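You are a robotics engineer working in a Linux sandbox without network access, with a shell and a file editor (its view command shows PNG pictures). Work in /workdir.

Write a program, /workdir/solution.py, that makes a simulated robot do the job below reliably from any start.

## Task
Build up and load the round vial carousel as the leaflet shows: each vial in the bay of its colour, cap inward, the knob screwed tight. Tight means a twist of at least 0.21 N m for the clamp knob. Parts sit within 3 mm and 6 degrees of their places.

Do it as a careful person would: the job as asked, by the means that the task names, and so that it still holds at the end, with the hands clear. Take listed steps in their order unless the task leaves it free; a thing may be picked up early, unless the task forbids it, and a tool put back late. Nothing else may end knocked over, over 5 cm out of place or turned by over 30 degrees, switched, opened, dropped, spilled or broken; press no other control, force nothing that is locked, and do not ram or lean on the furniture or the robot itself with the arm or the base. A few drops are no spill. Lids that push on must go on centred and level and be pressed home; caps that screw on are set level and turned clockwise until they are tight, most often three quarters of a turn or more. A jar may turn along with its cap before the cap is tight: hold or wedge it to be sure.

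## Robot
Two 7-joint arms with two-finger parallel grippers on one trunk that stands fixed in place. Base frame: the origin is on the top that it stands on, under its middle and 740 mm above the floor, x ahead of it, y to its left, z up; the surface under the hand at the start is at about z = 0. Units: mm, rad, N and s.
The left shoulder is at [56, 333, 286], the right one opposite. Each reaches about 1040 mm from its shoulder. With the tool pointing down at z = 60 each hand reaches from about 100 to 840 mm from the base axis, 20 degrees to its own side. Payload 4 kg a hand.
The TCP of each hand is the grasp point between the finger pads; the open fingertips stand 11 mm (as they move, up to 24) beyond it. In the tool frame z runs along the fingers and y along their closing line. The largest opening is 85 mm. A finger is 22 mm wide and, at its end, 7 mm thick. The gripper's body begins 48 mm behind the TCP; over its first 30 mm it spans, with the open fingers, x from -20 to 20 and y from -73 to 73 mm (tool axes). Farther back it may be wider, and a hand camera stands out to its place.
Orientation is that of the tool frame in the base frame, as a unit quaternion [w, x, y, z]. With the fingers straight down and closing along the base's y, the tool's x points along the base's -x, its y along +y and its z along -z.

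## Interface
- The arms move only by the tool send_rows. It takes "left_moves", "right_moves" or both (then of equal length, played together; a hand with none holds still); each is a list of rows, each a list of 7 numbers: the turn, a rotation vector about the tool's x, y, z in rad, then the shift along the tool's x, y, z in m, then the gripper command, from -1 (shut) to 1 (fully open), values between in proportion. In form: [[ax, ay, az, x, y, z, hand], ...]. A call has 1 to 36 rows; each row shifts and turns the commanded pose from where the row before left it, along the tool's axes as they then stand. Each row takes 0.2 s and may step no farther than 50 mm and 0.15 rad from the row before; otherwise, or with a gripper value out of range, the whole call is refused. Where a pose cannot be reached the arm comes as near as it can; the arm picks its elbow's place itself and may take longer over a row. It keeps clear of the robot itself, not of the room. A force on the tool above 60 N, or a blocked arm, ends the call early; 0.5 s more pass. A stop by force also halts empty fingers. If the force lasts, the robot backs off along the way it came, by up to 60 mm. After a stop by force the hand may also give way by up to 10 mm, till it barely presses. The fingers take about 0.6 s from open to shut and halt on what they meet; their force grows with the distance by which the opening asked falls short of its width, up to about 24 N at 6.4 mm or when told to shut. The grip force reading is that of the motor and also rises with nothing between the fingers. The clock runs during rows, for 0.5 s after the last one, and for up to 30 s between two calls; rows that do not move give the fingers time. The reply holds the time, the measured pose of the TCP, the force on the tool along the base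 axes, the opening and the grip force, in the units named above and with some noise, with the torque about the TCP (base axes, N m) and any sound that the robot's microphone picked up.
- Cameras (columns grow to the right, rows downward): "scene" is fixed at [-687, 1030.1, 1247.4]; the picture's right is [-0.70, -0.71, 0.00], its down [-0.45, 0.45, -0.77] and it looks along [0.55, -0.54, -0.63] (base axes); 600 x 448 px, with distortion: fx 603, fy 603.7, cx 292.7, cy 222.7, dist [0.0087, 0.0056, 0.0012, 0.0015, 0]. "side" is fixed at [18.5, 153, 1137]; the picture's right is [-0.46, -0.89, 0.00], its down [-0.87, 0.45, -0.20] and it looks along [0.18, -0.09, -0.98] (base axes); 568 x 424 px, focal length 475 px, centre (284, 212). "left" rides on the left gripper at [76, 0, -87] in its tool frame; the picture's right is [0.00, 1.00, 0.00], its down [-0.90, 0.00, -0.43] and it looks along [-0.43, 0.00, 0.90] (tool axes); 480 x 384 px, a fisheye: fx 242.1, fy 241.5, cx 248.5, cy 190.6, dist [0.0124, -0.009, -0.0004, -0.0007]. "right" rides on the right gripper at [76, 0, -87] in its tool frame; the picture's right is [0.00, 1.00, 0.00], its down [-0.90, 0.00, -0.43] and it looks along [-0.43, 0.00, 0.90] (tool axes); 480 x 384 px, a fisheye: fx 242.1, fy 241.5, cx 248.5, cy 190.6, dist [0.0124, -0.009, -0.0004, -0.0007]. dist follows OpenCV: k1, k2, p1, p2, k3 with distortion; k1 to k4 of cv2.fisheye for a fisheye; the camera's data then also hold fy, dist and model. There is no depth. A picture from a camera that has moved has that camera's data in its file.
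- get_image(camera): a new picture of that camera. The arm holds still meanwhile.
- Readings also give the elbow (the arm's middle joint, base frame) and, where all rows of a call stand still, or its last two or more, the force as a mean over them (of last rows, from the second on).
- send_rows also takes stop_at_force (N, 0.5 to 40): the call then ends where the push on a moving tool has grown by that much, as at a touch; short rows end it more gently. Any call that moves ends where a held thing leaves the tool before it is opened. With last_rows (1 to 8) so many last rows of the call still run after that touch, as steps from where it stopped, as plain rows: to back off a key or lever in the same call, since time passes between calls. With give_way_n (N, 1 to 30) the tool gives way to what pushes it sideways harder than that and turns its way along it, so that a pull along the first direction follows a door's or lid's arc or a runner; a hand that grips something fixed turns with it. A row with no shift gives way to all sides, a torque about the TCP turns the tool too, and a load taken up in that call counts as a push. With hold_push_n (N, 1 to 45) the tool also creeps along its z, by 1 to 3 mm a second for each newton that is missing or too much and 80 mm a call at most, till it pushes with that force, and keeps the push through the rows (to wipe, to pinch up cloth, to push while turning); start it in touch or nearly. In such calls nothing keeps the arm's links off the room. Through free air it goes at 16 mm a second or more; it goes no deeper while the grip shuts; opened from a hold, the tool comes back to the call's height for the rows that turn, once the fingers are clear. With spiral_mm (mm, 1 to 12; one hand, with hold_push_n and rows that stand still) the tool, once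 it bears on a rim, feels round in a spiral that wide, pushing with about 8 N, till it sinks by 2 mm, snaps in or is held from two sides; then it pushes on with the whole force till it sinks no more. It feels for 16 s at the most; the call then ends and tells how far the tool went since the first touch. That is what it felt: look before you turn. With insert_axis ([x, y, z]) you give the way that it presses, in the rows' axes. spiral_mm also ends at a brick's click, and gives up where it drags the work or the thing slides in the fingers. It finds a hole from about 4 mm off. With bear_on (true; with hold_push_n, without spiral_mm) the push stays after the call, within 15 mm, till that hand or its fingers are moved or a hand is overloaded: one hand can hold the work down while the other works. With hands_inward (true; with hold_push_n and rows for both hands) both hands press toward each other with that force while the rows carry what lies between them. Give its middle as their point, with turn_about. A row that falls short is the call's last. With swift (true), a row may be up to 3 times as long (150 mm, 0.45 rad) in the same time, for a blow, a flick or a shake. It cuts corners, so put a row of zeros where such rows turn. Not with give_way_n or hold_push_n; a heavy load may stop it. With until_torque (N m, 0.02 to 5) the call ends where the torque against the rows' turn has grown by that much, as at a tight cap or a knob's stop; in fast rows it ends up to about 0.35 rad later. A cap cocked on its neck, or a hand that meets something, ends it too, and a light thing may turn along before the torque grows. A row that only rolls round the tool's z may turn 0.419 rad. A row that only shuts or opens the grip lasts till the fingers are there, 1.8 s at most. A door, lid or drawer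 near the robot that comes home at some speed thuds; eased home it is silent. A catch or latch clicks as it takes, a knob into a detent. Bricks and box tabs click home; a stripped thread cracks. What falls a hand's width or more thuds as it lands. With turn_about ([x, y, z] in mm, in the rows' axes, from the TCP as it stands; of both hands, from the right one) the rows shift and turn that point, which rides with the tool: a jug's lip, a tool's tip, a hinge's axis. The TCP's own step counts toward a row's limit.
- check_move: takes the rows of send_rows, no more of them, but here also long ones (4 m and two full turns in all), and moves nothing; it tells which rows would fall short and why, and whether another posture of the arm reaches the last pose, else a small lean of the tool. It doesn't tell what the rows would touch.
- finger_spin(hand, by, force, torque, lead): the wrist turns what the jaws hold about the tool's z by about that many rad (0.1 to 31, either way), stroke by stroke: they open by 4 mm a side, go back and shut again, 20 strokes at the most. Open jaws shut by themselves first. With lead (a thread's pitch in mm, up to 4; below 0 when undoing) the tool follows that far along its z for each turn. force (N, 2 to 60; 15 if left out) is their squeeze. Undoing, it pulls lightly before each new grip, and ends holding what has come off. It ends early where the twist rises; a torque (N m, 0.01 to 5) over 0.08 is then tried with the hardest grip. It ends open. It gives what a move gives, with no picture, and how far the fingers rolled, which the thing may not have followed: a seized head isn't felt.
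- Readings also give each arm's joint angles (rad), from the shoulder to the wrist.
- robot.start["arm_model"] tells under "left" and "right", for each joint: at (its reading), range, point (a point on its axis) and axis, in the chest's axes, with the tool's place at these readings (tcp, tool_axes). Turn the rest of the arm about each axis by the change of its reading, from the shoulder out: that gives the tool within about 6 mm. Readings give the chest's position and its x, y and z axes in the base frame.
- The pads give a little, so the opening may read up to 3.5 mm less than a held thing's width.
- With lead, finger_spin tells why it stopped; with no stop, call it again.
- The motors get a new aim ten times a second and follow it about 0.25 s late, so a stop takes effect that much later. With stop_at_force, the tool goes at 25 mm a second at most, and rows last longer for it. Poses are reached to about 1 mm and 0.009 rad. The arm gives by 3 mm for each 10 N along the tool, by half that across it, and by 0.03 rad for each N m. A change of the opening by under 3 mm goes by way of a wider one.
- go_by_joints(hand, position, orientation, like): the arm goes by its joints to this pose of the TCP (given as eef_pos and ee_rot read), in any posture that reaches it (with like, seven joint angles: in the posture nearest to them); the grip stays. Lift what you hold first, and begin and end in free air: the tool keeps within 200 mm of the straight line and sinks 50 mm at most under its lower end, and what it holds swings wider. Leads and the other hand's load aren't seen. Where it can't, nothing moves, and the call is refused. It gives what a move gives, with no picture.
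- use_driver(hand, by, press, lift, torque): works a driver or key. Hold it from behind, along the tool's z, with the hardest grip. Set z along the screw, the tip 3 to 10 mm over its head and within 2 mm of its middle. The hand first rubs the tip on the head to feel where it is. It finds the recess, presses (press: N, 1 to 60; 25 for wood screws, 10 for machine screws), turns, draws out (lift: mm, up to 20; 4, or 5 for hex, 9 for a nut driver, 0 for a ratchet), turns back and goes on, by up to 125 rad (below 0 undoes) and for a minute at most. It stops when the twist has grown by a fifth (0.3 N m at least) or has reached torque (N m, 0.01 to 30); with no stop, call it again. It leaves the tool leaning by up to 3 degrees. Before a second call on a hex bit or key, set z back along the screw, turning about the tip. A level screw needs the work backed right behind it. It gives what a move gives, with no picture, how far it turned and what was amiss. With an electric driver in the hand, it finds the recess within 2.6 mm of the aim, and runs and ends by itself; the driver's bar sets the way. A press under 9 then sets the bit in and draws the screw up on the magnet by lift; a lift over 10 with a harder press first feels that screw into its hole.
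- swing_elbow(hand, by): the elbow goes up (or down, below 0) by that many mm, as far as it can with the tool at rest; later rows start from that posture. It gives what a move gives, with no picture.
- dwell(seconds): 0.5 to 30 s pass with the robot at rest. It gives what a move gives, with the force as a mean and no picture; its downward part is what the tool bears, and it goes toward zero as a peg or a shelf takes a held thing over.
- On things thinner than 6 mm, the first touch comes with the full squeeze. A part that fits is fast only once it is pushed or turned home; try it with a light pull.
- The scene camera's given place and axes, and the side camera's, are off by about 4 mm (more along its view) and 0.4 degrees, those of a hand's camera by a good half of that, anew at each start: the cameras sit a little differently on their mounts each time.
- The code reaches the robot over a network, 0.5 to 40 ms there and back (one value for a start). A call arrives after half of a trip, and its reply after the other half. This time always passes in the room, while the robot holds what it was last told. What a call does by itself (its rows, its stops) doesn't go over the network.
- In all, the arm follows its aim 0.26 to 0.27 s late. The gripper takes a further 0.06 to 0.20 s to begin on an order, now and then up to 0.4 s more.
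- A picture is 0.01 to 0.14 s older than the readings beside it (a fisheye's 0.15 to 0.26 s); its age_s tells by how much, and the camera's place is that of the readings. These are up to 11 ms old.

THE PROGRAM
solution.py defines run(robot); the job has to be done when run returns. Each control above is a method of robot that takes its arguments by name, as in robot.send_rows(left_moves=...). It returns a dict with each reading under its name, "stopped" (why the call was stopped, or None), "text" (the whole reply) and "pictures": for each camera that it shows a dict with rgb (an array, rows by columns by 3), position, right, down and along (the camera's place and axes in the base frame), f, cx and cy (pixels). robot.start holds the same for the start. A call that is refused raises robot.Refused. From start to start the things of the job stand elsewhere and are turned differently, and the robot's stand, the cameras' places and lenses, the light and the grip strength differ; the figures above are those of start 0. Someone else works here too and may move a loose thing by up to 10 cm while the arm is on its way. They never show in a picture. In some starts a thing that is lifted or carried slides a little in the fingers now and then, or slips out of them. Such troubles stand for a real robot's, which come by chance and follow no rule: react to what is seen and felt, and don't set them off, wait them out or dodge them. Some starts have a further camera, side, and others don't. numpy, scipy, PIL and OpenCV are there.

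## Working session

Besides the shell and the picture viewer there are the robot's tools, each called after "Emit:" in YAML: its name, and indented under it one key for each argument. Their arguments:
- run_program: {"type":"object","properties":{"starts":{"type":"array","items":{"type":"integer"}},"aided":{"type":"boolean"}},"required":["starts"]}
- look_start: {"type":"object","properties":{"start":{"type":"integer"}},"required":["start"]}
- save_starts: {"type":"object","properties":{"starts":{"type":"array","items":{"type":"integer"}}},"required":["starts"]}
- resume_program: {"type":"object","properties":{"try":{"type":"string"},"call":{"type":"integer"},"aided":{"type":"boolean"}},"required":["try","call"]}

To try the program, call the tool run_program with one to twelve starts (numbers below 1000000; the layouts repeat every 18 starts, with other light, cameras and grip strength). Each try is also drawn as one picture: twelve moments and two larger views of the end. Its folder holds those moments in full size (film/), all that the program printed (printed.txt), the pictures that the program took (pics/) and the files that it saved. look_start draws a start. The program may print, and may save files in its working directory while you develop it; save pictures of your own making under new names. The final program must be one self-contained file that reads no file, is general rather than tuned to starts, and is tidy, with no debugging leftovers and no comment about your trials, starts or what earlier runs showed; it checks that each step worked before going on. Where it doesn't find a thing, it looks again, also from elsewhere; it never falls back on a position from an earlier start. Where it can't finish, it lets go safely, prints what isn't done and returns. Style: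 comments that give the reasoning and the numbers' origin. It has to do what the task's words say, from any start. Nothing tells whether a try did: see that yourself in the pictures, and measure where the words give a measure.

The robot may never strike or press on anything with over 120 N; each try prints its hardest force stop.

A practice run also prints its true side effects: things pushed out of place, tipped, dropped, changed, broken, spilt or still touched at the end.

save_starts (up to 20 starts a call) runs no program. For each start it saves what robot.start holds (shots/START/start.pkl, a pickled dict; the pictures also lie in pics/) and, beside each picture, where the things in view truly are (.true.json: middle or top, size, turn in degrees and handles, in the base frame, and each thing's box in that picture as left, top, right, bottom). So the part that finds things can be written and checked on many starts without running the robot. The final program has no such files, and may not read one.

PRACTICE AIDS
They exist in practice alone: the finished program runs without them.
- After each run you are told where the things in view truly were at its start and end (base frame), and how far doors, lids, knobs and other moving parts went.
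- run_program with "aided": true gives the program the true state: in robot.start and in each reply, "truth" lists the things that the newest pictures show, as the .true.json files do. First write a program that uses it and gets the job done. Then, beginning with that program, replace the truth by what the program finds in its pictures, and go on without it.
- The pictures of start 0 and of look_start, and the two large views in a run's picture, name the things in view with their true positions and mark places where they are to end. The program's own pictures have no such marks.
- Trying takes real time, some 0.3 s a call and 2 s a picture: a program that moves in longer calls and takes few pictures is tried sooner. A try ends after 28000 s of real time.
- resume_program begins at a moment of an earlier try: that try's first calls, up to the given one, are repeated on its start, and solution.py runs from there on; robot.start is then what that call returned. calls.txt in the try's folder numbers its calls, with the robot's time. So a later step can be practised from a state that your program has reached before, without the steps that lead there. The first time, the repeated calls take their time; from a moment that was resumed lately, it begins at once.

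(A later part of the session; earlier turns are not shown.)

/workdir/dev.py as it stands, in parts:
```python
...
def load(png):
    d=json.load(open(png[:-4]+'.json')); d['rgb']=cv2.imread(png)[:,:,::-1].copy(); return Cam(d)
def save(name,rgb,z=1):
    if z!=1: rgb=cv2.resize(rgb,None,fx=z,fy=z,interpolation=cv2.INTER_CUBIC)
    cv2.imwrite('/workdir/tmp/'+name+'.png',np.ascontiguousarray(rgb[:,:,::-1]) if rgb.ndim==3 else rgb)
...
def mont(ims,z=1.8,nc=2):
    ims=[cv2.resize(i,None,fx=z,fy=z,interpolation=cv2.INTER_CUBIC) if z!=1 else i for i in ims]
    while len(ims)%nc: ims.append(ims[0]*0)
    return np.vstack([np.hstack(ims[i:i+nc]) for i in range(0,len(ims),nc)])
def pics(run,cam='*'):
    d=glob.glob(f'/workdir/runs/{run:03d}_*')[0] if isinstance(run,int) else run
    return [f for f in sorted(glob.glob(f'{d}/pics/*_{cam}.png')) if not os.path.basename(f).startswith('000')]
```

View /workdir/tmp/m2.png

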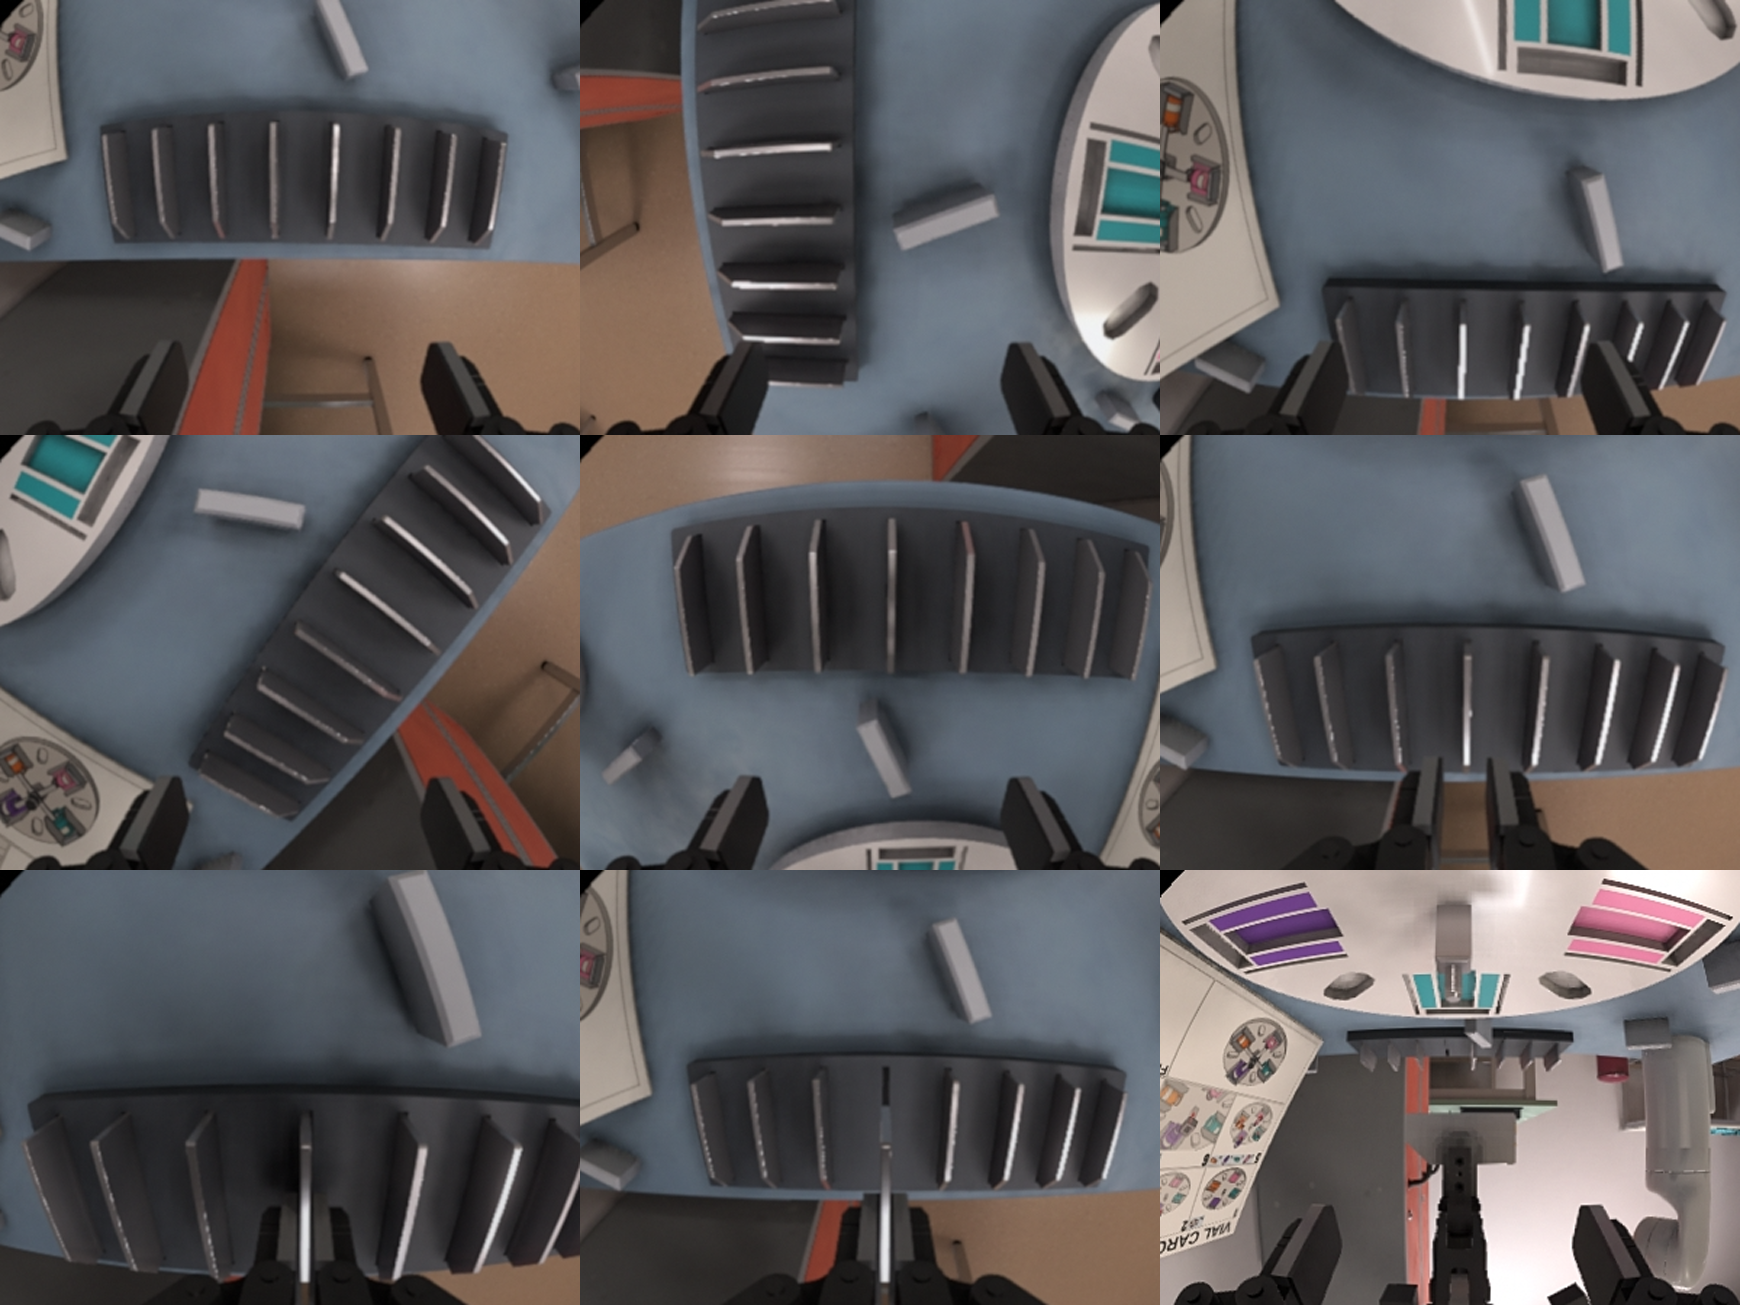

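```bash
cd /workdir && ls && cat dev.py && cat src/base.py src/probe_lib.py src/k0.py && cat src/p5.py
```

```text
cal0.py
cal1.py
cal2.py
dev.py
pics
runs
shots
solution.py
src
start0
tmp
truth.py
import sys,pickle,json,glob,os
sys.path.insert(0,'/workdir/src')
from base import *
def start(s): return pickle.load(open(f'/workdir/shots/{s}/start.pkl','rb'))
def load(png):
    d=json.load(open(png[:-4]+'.json')); d['rgb']=cv2.imread(png)[:,:,::-1].copy(); return Cam(d)
def save(name,rgb,z=1):
    if z!=1: rgb=cv2.resize(rgb,None,fx=z,fy=z,interpolation=cv2.INTER_CUBIC)
    cv2.imwrite('/workdir/tmp/'+name+'.png',np.ascontiguousarray(rgb[:,:,::-1]) if rgb.ndim==3 else rgb)
def ortho(c,cx,cy,z,w,h,res,yaw=0):
    # picture up = +x, picture left = +y
    u,v=np.meshgrid((np.arange(int(w/res))-w/res/2)*res,(np.arange(int(h/res))-h/res/2)*res)
    P=np.stack([-v,-u,0*u],-1)@rz(yaw).T+np.array([cx,cy,z])
    uv=c.project(P).astype(np.float32)
    return cv2.remap(c.rgb,uv[...,0],uv[...,1],cv2.INTER_CUBIC)
def grid(im,cx,cy,res,step=10,col=(255,255,0)):
    im=im.copy(); h,w=im.shape[:2]
    for k in range(-40,41):
        u=int(round(w/2-k*step/res)); v=int(round(h/2-k*step/res))
        if 0<=u<w: cv2.line(im,(u,0),(u,10),col,1); cv2.putText(im,str(k*step),(u-10,22),0,0.35,col,1)
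        if 0<=v<h: cv2.line(im,(0,v),(10,v),col,1); cv2.putText(im,str(k*step),(12,v+4),0,0.35,col,1)
    return im
def mont(ims,z=1.8,nc=2):
    ims=[cv2.resize(i,None,fx=z,fy=z,interpolation=cv2.INTER_CUBIC) if z!=1 else i for i in ims]
    while len(ims)%nc: ims.append(ims[0]*0)
    return np.vstack([np.hstack(ims[i:i+nc]) for i in range(0,len(ims),nc)])
def pics(run,cam='*'):
    d=glob.glob(f'/workdir/runs/{run:03d}_*')[0] if isinstance(run,int) else run
    return [f for f in sorted(glob.glob(f'{d}/pics/*_{cam}.png')) if not os.path.basename(f).startswith('000')]
import math
import numpy as np
import cv2
from scipy.spatial.transform import Rotation as Rot

def quat_to_R(q):
    return Rot.from_quat([q[1], q[2], q[3], q[0]]).as_matrix()

def R_to_quat(R):
    q = Rot.from_matrix(R).as_quat()
    return [float(q[3]), float(q[0]), float(q[1]), float(q[2])]

def rz(a):
    c, s = math.cos(a), math.sin(a)
    return np.array([[c, -s, 0], [s, c, 0], [0, 0, 1.0]])

def ry(a):
    c, s = math.cos(a), math.sin(a)
    return np.array([[c, 0, s], [0, 1.0, 0], [-s, 0, c]])

def rx(a):
    c, s = math.cos(a), math.sin(a)
    return np.array([[1.0, 0, 0], [0, c, -s], [0, s, c]])

DOWN = np.diag([-1.0, 1.0, -1.0])

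class Cam:
    def __init__(self, pic):
        self.rgb = pic.get('rgb')
        self.pos = np.array(pic['position'], float)
        self.R = np.array([pic['right'], pic['down'], pic['along']], float)
        self.fx = pic['f']; self.fy = pic.get('fy', pic['f'])
        self.cx = pic['cx']; self.cy = pic['cy']
        self.model = pic.get('model', 'pinhole')
        self.dist = np.array(pic.get('dist', [0, 0, 0, 0, 0]), float)

    def project(self, P):
        c = (np.asarray(P, float) - self.pos) @ self.R.T
        x, y, z = c[..., 0], c[..., 1], c[..., 2]
        k = self.dist
        if self.model == 'fisheye':
            r = np.hypot(x, y) + 1e-9
            t = np.arctan2(r, z); t2 = t * t
            s = t * (1 + t2 * (k[0] + t2 * (k[1] + t2 * (k[2] + t2 * k[3])))) / r
            u, v = x * s, y * s
        else:
            z = np.maximum(z, 1e-3)
            a, b = x / z, y / z; r2 = a * a + b * b
            s = 1 + r2 * (k[0] + r2 * (k[1] + r2 * k[4]))
            u = a * s + 2 * k[2] * a * b + k[3] * (r2 + 2 * a * a)
            v = b * s + k[2] * (r2 + 2 * b * b) + 2 * k[3] * a * b
        return np.stack([self.cx + self.fx * u, self.cy + self.fy * v], -1)

    def ray(self, uv):
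        uv = np.asarray(uv, float)
        a = (uv[..., 0] - self.cx) / self.fx; b = (uv[..., 1] - self.cy) / self.fy
        k = self.dist
        if self.model == 'fisheye':
            td = np.hypot(a, b) + 1e-12; t = td.copy()
            for _ in range(8):
                t2 = t * t
                t = td / (1 + t2 * (k[0] + t2 * (k[1] + t2 * (k[2] + t2 * k[3]))))
            d = np.stack([a / td * np.sin(t), b / td * np.sin(t), np.cos(t)], -1)
        else:
            x, y = a.copy(), b.copy()
            for _ in range(6):
                r2 = x * x + y * y
                s = 1 + r2 * (k[0] + r2 * (k[1] + r2 * k[4]))
                x, y = (a - 2 * k[2] * x * y - k[3] * (r2 + 2 * x * x)) / s, (b - k[2] * (r2 + 2 * y * y) - 2 * k[3] * x * y) / s
            d = np.stack([x, y, np.ones_like(x)], -1)
            d /= np.linalg.norm(d, axis=-1, keepdims=True)
        return d @ self.R

    def on_plane(self, uv, z):
        d = self.ray(uv)
        return self.pos + d * ((z - self.pos[2]) / d[..., 2])[..., None]

def triangulate(cams, uvs):
    A = np.zeros((3, 3)); b = np.zeros(3)
    for c, uv in zip(cams, uvs):
        d = c.ray(np.array(uv, float)); M = np.eye(3) - np.outer(d, d)
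        A += M; b += M @ c.pos
    return np.linalg.solve(A, b)
import pickle
CAM_AT = np.array([76.0, 0, -87.0])
def tool(yaw, pitch=0.0, roll=0.0):
    return rz(yaw) @ ry(-pitch) @ rx(roll) @ DOWN
class Bot:
    def __init__(self, robot):
        self.r = robot; self.s = dict(robot.start); self.grip = {'left': 1.0, 'right': 1.0}
        self.aim = {h: self.pose(h) for h in ('left', 'right')}
        self.n = 0
    def take(self, rep):
        self.s.update(rep); self.n += 1; return rep
    def pose(self, h):
        return np.array(self.s[h + '_eef_pos'], float), quat_to_R(self.s[h + '_ee_rot'])
    def rows(self, h, p0, R0, p1, R1, step=45.0, turn=0.14, grip=None):
        g = self.grip[h] if grip is None else grip
        rv = Rot.from_matrix(R0.T @ R1).as_rotvec()
        n = max(1, math.ceil(np.linalg.norm(p1 - p0) / step), math.ceil(np.linalg.norm(rv) / turn))
        out = []
        for i in range(n):
            Ri = R0 @ Rot.from_rotvec(rv * i / n).as_matrix()
            out.append([*map(float, rv / n), *map(float, Ri.T @ (p1 - p0) / n / 1000), float(g)])
        return out
    def go(self, h, p=None, R=None, step=45.0, grip=None, rest=0, turn=0.14, tag='', **kw):
        p0, R0 = self.aim[h]; R = R0 if R is None else R; p = p0 if p is None else np.array(p, float)
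        if grip is not None: self.grip[h] = grip
        rows = self.rows(h, p0, R0, p, R, step, turn) + [[0] * 6 + [float(self.grip[h])]] * rest
        for i in range(0, len(rows), 36):
            rep = self.take(self.r.send_rows(**{h + '_moves': rows[i:i + 36]}, **kw))
            if rep['stopped']: print('STOPPED', rep['stopped']); break
        p1, R1 = self.pose(h)
        self.aim[h] = (p, R)
        if rep['stopped'] or np.linalg.norm(p1 - p) > 8: self.aim[h] = (p1, R1); print('resync')
        print(self.n, tag, h[0], np.round(p, 1), 'err', np.round(p1 - p, 1), np.round(Rot.from_matrix(R1 @ R.T).as_rotvec(), 3), 'F', rep.get(h + '_mean force', rep[h + '_ft_force']), 'T', rep[h + '_wrist_torque'], 'w', rep[h + '_width'], 't', rep['time'], rep[h + '_joint angles'])
        extra = [l for l in rep['text'].split('\n') if not l.startswith(('left_', 'right_', 'time', 'chest', 'left joints', 'right joints'))]
        if extra: print('    ', extra)
        return rep
    def look(self, h):
        rep = self.take(self.r.get_image(camera=h))
        print(self.n, 'look', h)
        return Cam(rep['pictures'][h])
    def resync(self, h):
        self.aim[h] = self.pose(h)
UPPER, FORE, WRIST = 420.7, 314.4, 309.3
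SH = {'left': np.array([60, 330, 285.8]), 'right': np.array([60, -330, 285.8])}
SIGN = {'left': np.array([-1, 1, 1, 1, 1, 1, 1.]), 'right': np.array([1, 1, -1, 1, -1, 1, -1.])}
SIDE = {'left': 1.0, 'right': -1.0}
def wrap(a): return (a + np.pi) % (2 * np.pi) - np.pi
def ik0(h, p, R, swivel=0.0):
    S = SH[h]; W = np.asarray(p, float) - R[:, 2] * WRIST; d = np.linalg.norm(W - S); e = (W - S) / d
    c = (d * d - UPPER ** 2 - FORE ** 2) / (2 * UPPER * FORE)
    if abs(c) > 1: return None
    q4 = math.acos(c)
    a = math.atan2(FORE * math.sin(q4), UPPER + FORE * c)
    side = np.cross([0, 0, 1.], e); side /= np.linalg.norm(side); up = np.cross(e, side)
    out = up * math.cos(swivel) + side * math.sin(swivel)
    u = e * math.cos(a) + out * math.sin(a); y = np.cross(out, e)
    M = np.stack([np.cross(y, u), y, u], 1)
    q1 = math.atan2(u[1], u[0]); q2 = math.acos(u[2])
    if abs(wrap(q1 - math.atan2(e[1], e[0]))) > 1.9: q1 = wrap(q1 + np.pi); q2 = -q2
    N = (rz(q1) @ ry(q2)).T @ M; q3 = math.atan2(N[1, 0], N[0, 0])
    N = (M @ ry(q4)).T @ R
    q5 = math.atan2(N[1, 2], N[0, 2]); q6 = math.acos(N[2, 2])
    N = (rz(q5) @ ry(q6)).T @ N; q7 = wrap(math.atan2(N[1, 0], N[0, 0]) + np.pi)
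    return np.array([q1, q2, q3, q4, q5, q6, q7]) * SIGN[h]
def fk(h, q):
    q = np.array(q) * SIGN[h]
    M = rz(q[0]) @ ry(q[1]); S = SH[h] + M[:, 1] * 11.8 * SIDE[h]; M = M @ rz(q[2]); E = S + M[:, 2] * UPPER - M[:, 1] * 12.8 * SIDE[h]
    M = M @ ry(q[3]); W = E + M[:, 2] * FORE
    M = M @ rz(q[4]) @ ry(q[5]) @ rz(q[6] - np.pi)
    return E, W, W + M[:, 2] * WRIST, M
def ik(h, p, R, swivel=0.0):
    t = np.array(p, float)
    for _ in range(3):
        q = ik0(h, t, R, swivel)
        if q is None: return None
        t = t + p - fk(h, q)[2]
    return q
def jump(b, h, p, R, swivel=0.0):
    q = ik(h, np.array(p, float), R, swivel)
    rep = b.take(b.r.go_by_joints(hand=h, position=[float(v) for v in p], orientation=R_to_quat(R), like=[float(v) for v in q]))
    b.aim[h] = (np.array(p, float), R)
    p1, R1 = b.pose(h)
    print(b.n, 'jump', h, np.round(p, 1), 'err', np.round(p1 - p, 1), np.round(Rot.from_matrix(R1 @ R.T).as_rotvec(), 3), 'q', np.round(q, 2), 'dq', np.round(rep[h + '_joint angles'] - q, 2), 't', rep['time'], rep['stopped'], [l for l in rep['text'].split('\n') if not l.startswith(('left_', 'right_', 'time', 'chest', 'left joints', 'right joints'))])
def settle(b, h, p, R, tol=0.35, tries=6):
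    for i in range(tries):
        p1, R1 = b.pose(h); e = p - p1; r = Rot.from_matrix(R @ R1.T).as_rotvec()
        if np.abs(e[:2]).max() < tol and abs(r[2]) < 0.003: break
        b.go(h, b.aim[h][0] + e * 0.7, Rot.from_rotvec(r * [0, 0, 0.7]).as_matrix() @ b.aim[h][1], tag='settle')
    print('   settled', np.round(b.pose(h)[0] - p, 2), np.round(Rot.from_matrix(b.pose(h)[1] @ R.T).as_rotvec(), 3))
def opening(mm): return mm / 42.5 - 1
def run(robot):
    b = Bot(robot)
    jump(b, 'right', [350, -250, 250], tool(0))
    jump(b, 'left', [380, 300, 250], tool(1.57))
    for p, yaw in (([350, 400, 150], 1.57), ([300, 300, 110], 3.14), ([400, 300, 110], 1.57), ([400, 350, 120], 0.6), ([330, 300, 110], 4.7)):
        jump(b, 'left', p, tool(yaw)); b.go('left', rest=1); b.look('left')
    yaw = math.radians(89.28)
    jump(b, 'left', [368, 359.3, 100], tool(yaw))
    b.go('left', grip=opening(16), rest=3); b.look('left')
    b.go('left', [368, 359.3, 46], step=15, rest=1)
    settle(b, 'left', np.array([368, 359.3, 46]), tool(yaw))
    b.go('left', grip=-1, rest=4); print(b.s['left_grip_force'])
    b.look('left')
    b.go('left', [368, 359.3, 60], step=3, rest=1)
    b.go('left', [368, 359.3, 120], step=30, rest=2); b.look('left')
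    jump(b, 'left', [350, 150, 160], tool(0))
    jump(b, 'right', [350, 30, 175], tool(math.pi / 2, 1.12), -0.6)
    b.go('right', rest=2); b.look('right'); b.look('left')
    jump(b, 'right', [350, -250, 250], tool(0))
```

```bash
cd /workdir && cat src/fit0.py src/cal2.py; cat truth.py; ls runs runs/006*/ runs/006*/pics; cat runs/006*/calls.txt
```

```text
from base import *
from scipy.optimize import least_squares
from scipy.ndimage import map_coordinates
def rect(r0,r1,t0,t1,z=0.0):
    c=[(r0,t0,z),(r1,t0,z),(r1,t1,z),(r0,t1,z)]
    return [(c[i],c[(i+1)%4]) for i in range(4)]
def sample(segs,spacing,margin=1.5):
    P,T,I=[],[],[]
    for k,(a,b) in enumerate(segs):
        a,b=np.array(a,float),np.array(b,float); L=np.linalg.norm(b-a); n=max(1,int((L-2*margin)/spacing))
        for s in margin+(L-2*margin)*(np.arange(n)+0.5)/n:
            P.append(a+(b-a)*s/L);T.append((b-a)/L);I.append(k)
    return np.array(P),np.array(T),np.array(I)
def edges(cam,P,T,reach):
    img=cv2.GaussianBlur(cam.rgb.astype(np.float32),(0,0),0.6)
    uv=cam.project(P); t=cam.project(P+T*0.5)-uv; t/=np.linalg.norm(t,axis=1,keepdims=True)
    n=np.stack([-t[:,1],t[:,0]],1)
    s=np.arange(-reach-0.5,reach+0.51,0.25)
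    prof=0
    for o in (-1,0,1):
        q=(uv[:,None]+n[:,None]*s[None,:,None]+t[:,None]*o).astype(np.float32)
        prof=prof+np.stack([map_coordinates(img[...,c],[q[...,1],q[...,0]],order=1,mode='nearest') for c in range(3)],-1)/3
    g=np.linalg.norm(prof[:,4:]-prof[:,:-4],axis=2); s=s[2:-2]
    k=np.argmax(g,1); ok=(k>0)&(k<len(s)-1); k=np.clip(k,1,len(s)-2); i=np.arange(len(k))
    a,b,c=g[i,k-1],g[i,k],g[i,k+1]
    off=s[k]+0.25*0.5*(a-c)/np.minimum(a-2*b+c,-1e-6)
    ok&=(b>8)&(uv[:,0]>5)&(uv[:,0]<475)&(uv[:,1]>5)&(uv[:,1]<235)&(np.hypot(uv[:,0]-248,uv[:,1]-190)<235)
    return uv+n*off[:,None],n,ok
import json,glob,numpy as np
def things(s):
    out={}
    for f in glob.glob(f'shots/{s}/pics/*.true.json'):
        for t in json.load(open(f))['things']:
            out[(t['name'],tuple(t['centre']))]=t
    return list(out.values())
if __name__=='__main__':
  for s in range(18):
    T=things(s)
    fins=sorted([t for t in T if t['name']=='bay fin'],key=lambda t:t['centre'][0])
    print(s,'fins',len(fins),fins[0]['centre'][:2],fins[-1]['centre'][:2],fins[0]['yaw'],'| stops',[(int(t['centre'][0]),int(t['centre'][1]),int(t['yaw'])) for t in T if t['name']=='end stop'])
    print('    ',[(t['name'][:4],int(t['centre'][0]),int(t['centre'][1]),int(t['yaw'])) for t in T if 'vial' in t['name']], set(t['name'] for t in T if 'vial' not in t['name'] and t['name'] not in('bay fin','end stop')))
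runs:
002_start0
003_start0
004_start0
005_start0
006_start0

runs/006_start0/:
calls.txt
film
film.png
pics
printed.txt
solution.py

runs/006_start0/pics:
000_left.json
000_left.png
000_right.json
000_right.png
000_scene.json
000_scene.png
000_side.json
000_side.png
006_left.json
006_left.png
010_left.json
010_left.png
014_left.json
014_left.png
018_left.json
018_left.png
022_left.json
022_left.png
026_left.json
026_left.png
036_left.json
036_left.png
040_left.json
040_left.png
045_right.json
045_right.png
046_left.json
046_left.png
1 2.3 s go_by_joints
2 6.9 s go_by_joints
3 8.7 s go_by_joints
4 9.6 s send_rows
5 9.6 s get_image
6 15.9 s go_by_joints
7 16.8 s send_rows
8 16.8 s get_image
9 22.1 s go_by_joints
10 23.1 s send_rows
11 23.1 s get_image
12 27.0 s go_by_joints
13 27.9 s send_rows
14 27.9 s get_image
15 40.9 s go_by_joints
16 41.8 s send_rows
17 41.8 s get_image
18 52.1 s go_by_joints
19 54.1 s send_rows
20 54.1 s get_image
21 55.6 s send_rows
22 56.3 s send_rows
23 57.1 s send_rows
24 57.8 s send_rows
25 58.5 s send_rows
26 59.2 s send_rows
27 60.0 s send_rows
28 61.9 s send_rows
29 61.9 s get_image
30 63.6 s send_rows
31 65.0 s send_rows
32 65.0 s get_image
33 68.4 s go_by_joints
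34 77.2 s go_by_joints
35 78.3 s send_rows
36 78.3 s get_image
37 78.3 s get_image
38 87.2 s go_by_jointscat: src/cal2.py: No such file or directory
```

```bash
cd /workdir && cat cal2.py; echo ------; cat cal1.py; python3 truth.py; python3 -c "
from dev import *
ims=[load(f).rgb for f in pics(6)]
save('m',mont(ims,1.2,3))
"
```

```text
from dev import *
from fit0 import *
import copy
K=[load(f) for f in pics(4)[:8]+pics(3)]
segs=[];names=[]
tpl=np.zeros((300,300),np.float32)
for k in range(4):
    Q=rz(k*np.pi/2)
    for nm,sg in (('stripA',rect(63,121,16,28)),('stripB',rect(63,121,-28,-16)),('slotA',rect(62.6,135.4,31.1,34.9)),('slotB',rect(62.6,135.4,-34.9,-31.1)),('stop',rect(123.6,136.4,-26.4,26.4)),('vial',rect(59,121,-12.7,12.7))):
        for j,(a,b) in enumerate(sg): segs.append((Q@a,Q@b)); names.append(f'{nm}{j}')
        c=np.array([Q@a for a,b in sg])[:,:2]
        cv2.fillPoly(tpl,[np.round((150-c[:,::-1])*16).astype(np.int32)],1.0,cv2.LINE_AA,4)
P,T,I=sample(segs,4,1.2); nm=np.array(names)[I]
use=np.char.startswith(nm,'strip')
obs=[]
for c in K:
    g=ortho(c,354,60,34,330,330,1.0).min(2).astype(np.float32); g[g==0]=np.median(g)
    r=cv2.matchTemplate(-g,tpl,cv2.TM_CCOEFF_NORMED); v,u=np.unravel_index(r.argmax(),r.shape)
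    y=np.array([354+15-v,60+15-u,34,0.])
    W=lambda y:P@rz(y[3]).T+y[:3]
    for reach in (2,1.5,1.5):
        o=edges(c,W(y),T@rz(y[3]).T,reach)
        y=least_squares(lambda y:(((c.project(W(y))-o[0])*o[1]).sum(1))[o[2]&use],y,loss='cauchy',f_scale=0.3,x_scale=[1,1,1,.005]).x
    obs.append(o); print(r.max(),np.round(y,3))
def cams(x):
    out=[]
    for k in K:
        c=copy.copy(k); c.pos=k.pos+k.R.T@x[4:7]; c.R=Rot.from_rotvec(x[7:10]).as_matrix()@k.R; out.append(c)
    return out
def world(x,P): return (P*x[10])@rz(x[3]).T+x[:3]
x=np.array([354,60,34,0,0,0,0,0,0,0,1.0])
for reach in (1.5,1.5,1.5):
    def res(x): return np.concatenate([(((c.project(world(x,P))-o[0])*o[1]).sum(1))[o[2]&use] for c,o in zip(cams(x),obs)])
    x=least_squares(res,x,loss='soft_l1',f_scale=0.3,x_scale=[1,1,1,.005,1,1,1,.005,.005,.005,.005]).x
    print(np.round(x,4).tolist(),np.median(np.abs(res(x))))
    obs=[edges(c,world(x,P),T@rz(x[3]).T,reach) for c in cams(x)]
for c,o in zip(cams(x),obs):
    f=lambda d:(((c.project(world(x,P)+np.array([d[0],d[1],d[2]])+np.cross([0,0,d[3]],world(x,P)-x[:3]))-o[0])*o[1]).sum(1))[o[2]&use]
    d=least_squares(f,np.zeros(4),loss='cauchy',f_scale=0.3).x; print(np.round(d,4).tolist(),(o[2]&use).sum(),np.median(np.abs(f(d))))
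acc={}
for c,o in zip(cams(x),obs):
    W=c.on_plane(o[0],x[2]); L=(W-x[:3])@rz(x[3]); N=np.stack([T[:,1],-T[:,0],0*T[:,0]],1)
    e=((L-P)*N).sum(1)
    for n_,v,k in zip(nm,e,o[2]):
        if k: acc.setdefault(n_,[]).append(v)
print({str(k):round(float(np.median(v)),2) for k,v in sorted(acc.items())})
pickle.dump(x,open('tmp/cal2.pkl','wb'))
------
from dev import *
from fit0 import *
import copy
K=[load(f) for f in pics(5,"left")[:7]]
segs=[];names=[]
tpl=np.zeros((300,300),np.float32)
for k in range(4):
    Q=rz(k*np.pi/2)
    for nm,sg in (('stripA',rect(63,121,16,28)),('stripB',rect(63,121,-28,-16)),('slotA',rect(62.6,135.4,31.1,34.9)),('slotB',rect(62.6,135.4,-34.9,-31.1)),('stop',rect(123.6,136.4,-26.4,26.4)),('vial',rect(59,121,-12.7,12.7))):
        for j,(a,b) in enumerate(sg): segs.append((Q@a,Q@b)); names.append(f'{nm}{j}')
        c=np.array([Q@a for a,b in sg])[:,:2]
        cv2.fillPoly(tpl,[np.round((150-c[:,::-1])*16).astype(np.int32)],1.0,cv2.LINE_AA,4)
P,T,I=sample(segs,4,1.2); nm=np.array(names)[I]
use=np.char.startswith(nm,'strip')
obs=[]
for c in K:
    g=ortho(c,354,60,34,330,330,1.0).min(2).astype(np.float32); g[g==0]=np.median(g)
    r=cv2.matchTemplate(-g,tpl,cv2.TM_CCOEFF_NORMED); v,u=np.unravel_index(r.argmax(),r.shape)
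    y=np.array([354+15-v,60+15-u,34,0.])
    W=lambda y:P@rz(y[3]).T+y[:3]
    for reach in (2,1.5,1.5):
        o=edges(c,W(y),T@rz(y[3]).T,reach)
        y=least_squares(lambda y:(((c.project(W(y))-o[0])*o[1]).sum(1))[o[2]&use],y,loss='cauchy',f_scale=0.3,x_scale=[1,1,1,.005]).x
    obs.append(o); print(r.max(),np.round(y,3))
def cams(x):
    out=[]
    for k in K:
        c=copy.copy(k); c.pos=k.pos+k.R.T@x[4:7]; c.R=Rot.from_rotvec(x[7:10]).as_matrix()@k.R; out.append(c)
    return out
def world(x,P): return (P*x[10])@rz(x[3]).T+x[:3]
x=np.array([354,60,34,0,0,0,0,0,0,0,1.0])
for reach in (1.5,1.5,1.5):
    def res(x): return np.concatenate([[10*(x[2]-31)]]+[(((c.project(world(x,P))-o[0])*o[1]).sum(1))[o[2]&use] for c,o in zip(cams(x),obs)])
    x=least_squares(res,x,loss='soft_l1',f_scale=0.3,x_scale=[1,1,1,.005,1,1,1,.005,.005,.005,.005]).x
    print(np.round(x,4).tolist(),np.median(np.abs(res(x))))
    obs=[edges(c,world(x,P),T@rz(x[3]).T,reach) for c in cams(x)]
for c,o in zip(cams(x),obs):
    f=lambda d:(((c.project(world(x,P)+np.array([d[0],d[1],d[2]])+np.cross([0,0,d[3]],world(x,P)-x[:3]))-o[0])*o[1]).sum(1))[o[2]&use]
    d=least_squares(f,np.zeros(4),loss='cauchy',f_scale=0.3).x; print(np.round(d,4).tolist(),(o[2]&use).sum(),np.median(np.abs(f(d))))
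acc={}
for c,o in zip(cams(x),obs):
    W=c.on_plane(o[0],x[2]); L=(W-x[:3])@rz(x[3]); N=np.stack([T[:,1],-T[:,0],0*T[:,0]],1)
    e=((L-P)*N).sum(1)
    for n_,v,k in zip(nm,e,o[2]):
        if k: acc.setdefault(n_,[]).append(v)
print({str(k):round(float(np.median(v)),2) for k,v in sorted(acc.items())})
pickle.dump(x,open('tmp/cal1.pkl','wb'))
0 fins 8 [232.0, 361.0] [470.0, 358.0] -91.0 | stops [(159, 86, 151), (330, 270, 22), (583, 383, 68), (144, 258, 120)]
     [('oran', 272, -244, 156), ('purp', 179, -202, -24), ('teal', 318, -264, 156), ('pink', 225, -222, -24)] set()
1 fins 8 [233.0, 356.0] [471.0, 356.0] -90.0 | stops [(114, 207, -8), (319, 252, -26), (542, 356, 28), (373, 255, -16)]
     [('oran', 302, -273, -176), ('purp', 200, -279, 4), ('teal', 352, -269, -176), ('pink', 250, -276, 4)] set()
2 fins 8 [233.0, 437.0] [471.0, 447.0] -88.0 | stops [(544, 451, -161), (398, 345, 84), (133, 422, -117), (495, 355, -82)]
     [('oran', 271, -145, 161), ('purp', 174, -111, -19), ('teal', 318, -162, 161), ('pink', 221, -128, -19)] set()
3 fins 8 [233.0, 406.0] [471.0, 406.0] -90.0 | stops [(83, 63, -48), (44, 198, 113), (617, 399, -92), (452, 311, -119)]
     [('oran', 337, -190, 170), ('purp', 237, -172, -10), ('teal', 386, -199, 170), ('pink', 286, -181, -10)] set()
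4 fins 8 [207.0, 358.0] [445.0, 354.0] -91.0 | stops [(83, 95, -157), (402, 259, -70), (157, 158, 62), (475, 265, 156)]
     [('oran', 300, -262, -162), ('purp', 203, -293, 18), ('teal', 348, -247, -162), ('pink', 250, -278, 18)] set()
5 fins 8 [205.0, 345.0] [443.0, 337.0] -92.0 | stops [(162, 134, -6), (564, 325, 42), (451, 232, -91), (534, 277, -89)]
     [('oran', 341, -221, -172), ('purp', 240, -235, 8), ('teal', 391, -215, -172), ('pink', 289, -228, 8)] set()
6 fins 8 [235.0, 355.0] [473.0, 350.0] -91.0 | stops [(266, 251, 32), (345, 252, 142), (146, 87, -108), (463, 249, -51)]
     [('oran', 335, -267, -176), ('purp', 233, -274, 4), ('teal', 385, -264, -176), ('pink', 283, -271, 4)] set()
7 fins 8 [233.0, 456.0] [471.0, 456.0] -90.0 | stops [(161, 363, 168), (152, 251, 146), (105, 426, 126), (555, 451, 30)]
     [('oran', 290, -63, -172), ('purp', 189, -78, 8), ('teal', 339, -56, -172), ('pink', 238, -71, 8)] set()
8 fins 8 [233.0, 356.0] [471.0, 356.0] -90.0 | stops [(125, 23, 14), (273, 246, 62), (140, 216, 78), (462, 274, -82)]
     [('oran', 333, -205, -180), ('purp', 231, -206, 1), ('teal', 383, -205, -180), ('pink', 281, -206, 1)] set()
9 fins 8 [233.0, 356.0] [471.0, 356.0] -90.0 | stops [(208, 255, 24), (115, 109, -50), (268, 241, -69), (377, 259, -157)]
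     [('oran', 273, -220, -179), ('purp', 171, -221, 1), ('teal', 323, -219, -179), ('pink', 221, -221, 1)] set()
10 fins 8 [233.0, 456.0] [471.0, 456.0] -90.0 | stops [(171, 218, 144), (158, 434, 60), (421, 362, -167), (566, 461, 123)]
     [('oran', 274, -171, -165), ('purp', 176, -197, 15), ('teal', 323, -158, -165), ('pink', 224, -184, 15)] set()
11 fins 8 [232.0, 552.0] [470.0, 552.0] -90.0 | stops [(429, 465, -41), (152, 376, 2), (81, 459, -149), (583, 542, -159)]
     [('oran', 340, -13, -168), ('purp', 240, -35, 12), ('teal', 389, -3, -168), ('pink', 289, -24, 12)] set()
12 fins 8 [220.0, 737.0] [458.0, 727.0] -92.0 | stops [(84, 757, 42), (184, 451, -177), (163, 615, 180), (226, 654, 95)]
     [('oran', 245, 124, 165), ('purp', 146, 150, -15), ('teal', 293, 111, 165), ('pink', 195, 137, -15)] set()
13 fins 8 [196.0, 355.0] [434.0, 359.0] -89.0 | stops [(165, 259, -25), (438, 246, 127), (379, 251, 31), (495, 319, -90)]
     [('oran', 274, -274, 161), ('purp', 177, -241, -19), ('teal', 321, -291, 161), ('pink', 224, -257, -19)] set()
14 fins 8 [233.0, 356.0] [471.0, 356.0] -90.0 | stops [(211, 249, 100), (91, 98, 123), (353, 275, -102), (577, 380, -151)]
     [('oran', 267, -281, 171), ('purp', 166, -266, -8), ('teal', 316, -288, 171), ('pink', 215, -273, -8)] set()
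15 fins 8 [233.0, 456.0] [471.0, 456.0] -90.0 | stops [(157, 404, 104), (134, 197, -132), (309, 352, -117), (423, 378, 68)]
     [('oran', 255, -154, -158), ('purp', 160, -192, 22), ('teal', 302, -135, -158), ('pink', 207, -173, 22)] set()
16 fins 8 [233.0, 356.0] [471.0, 356.0] -90.0 | stops [(136, 189, 129), (551, 366, 144), (366, 266, 60), (450, 290, -91)]
     [('oran', 317, -271, -180), ('purp', 215, -272, 0), ('teal', 367, -271, -180), ('pink', 265, -272, 0)] set()
17 fins 8 [238.0, 351.0] [476.0, 342.0] -92.0 | stops [(153, -24, -153), (289, 245, -137), (433, 248, -67), (586, 375, 130)]
     [('oran', 270, -177, 157), ('purp', 176, -137, -23), ('teal', 316, -196, 157), ('pink', 222, -156, -23)] set()
```

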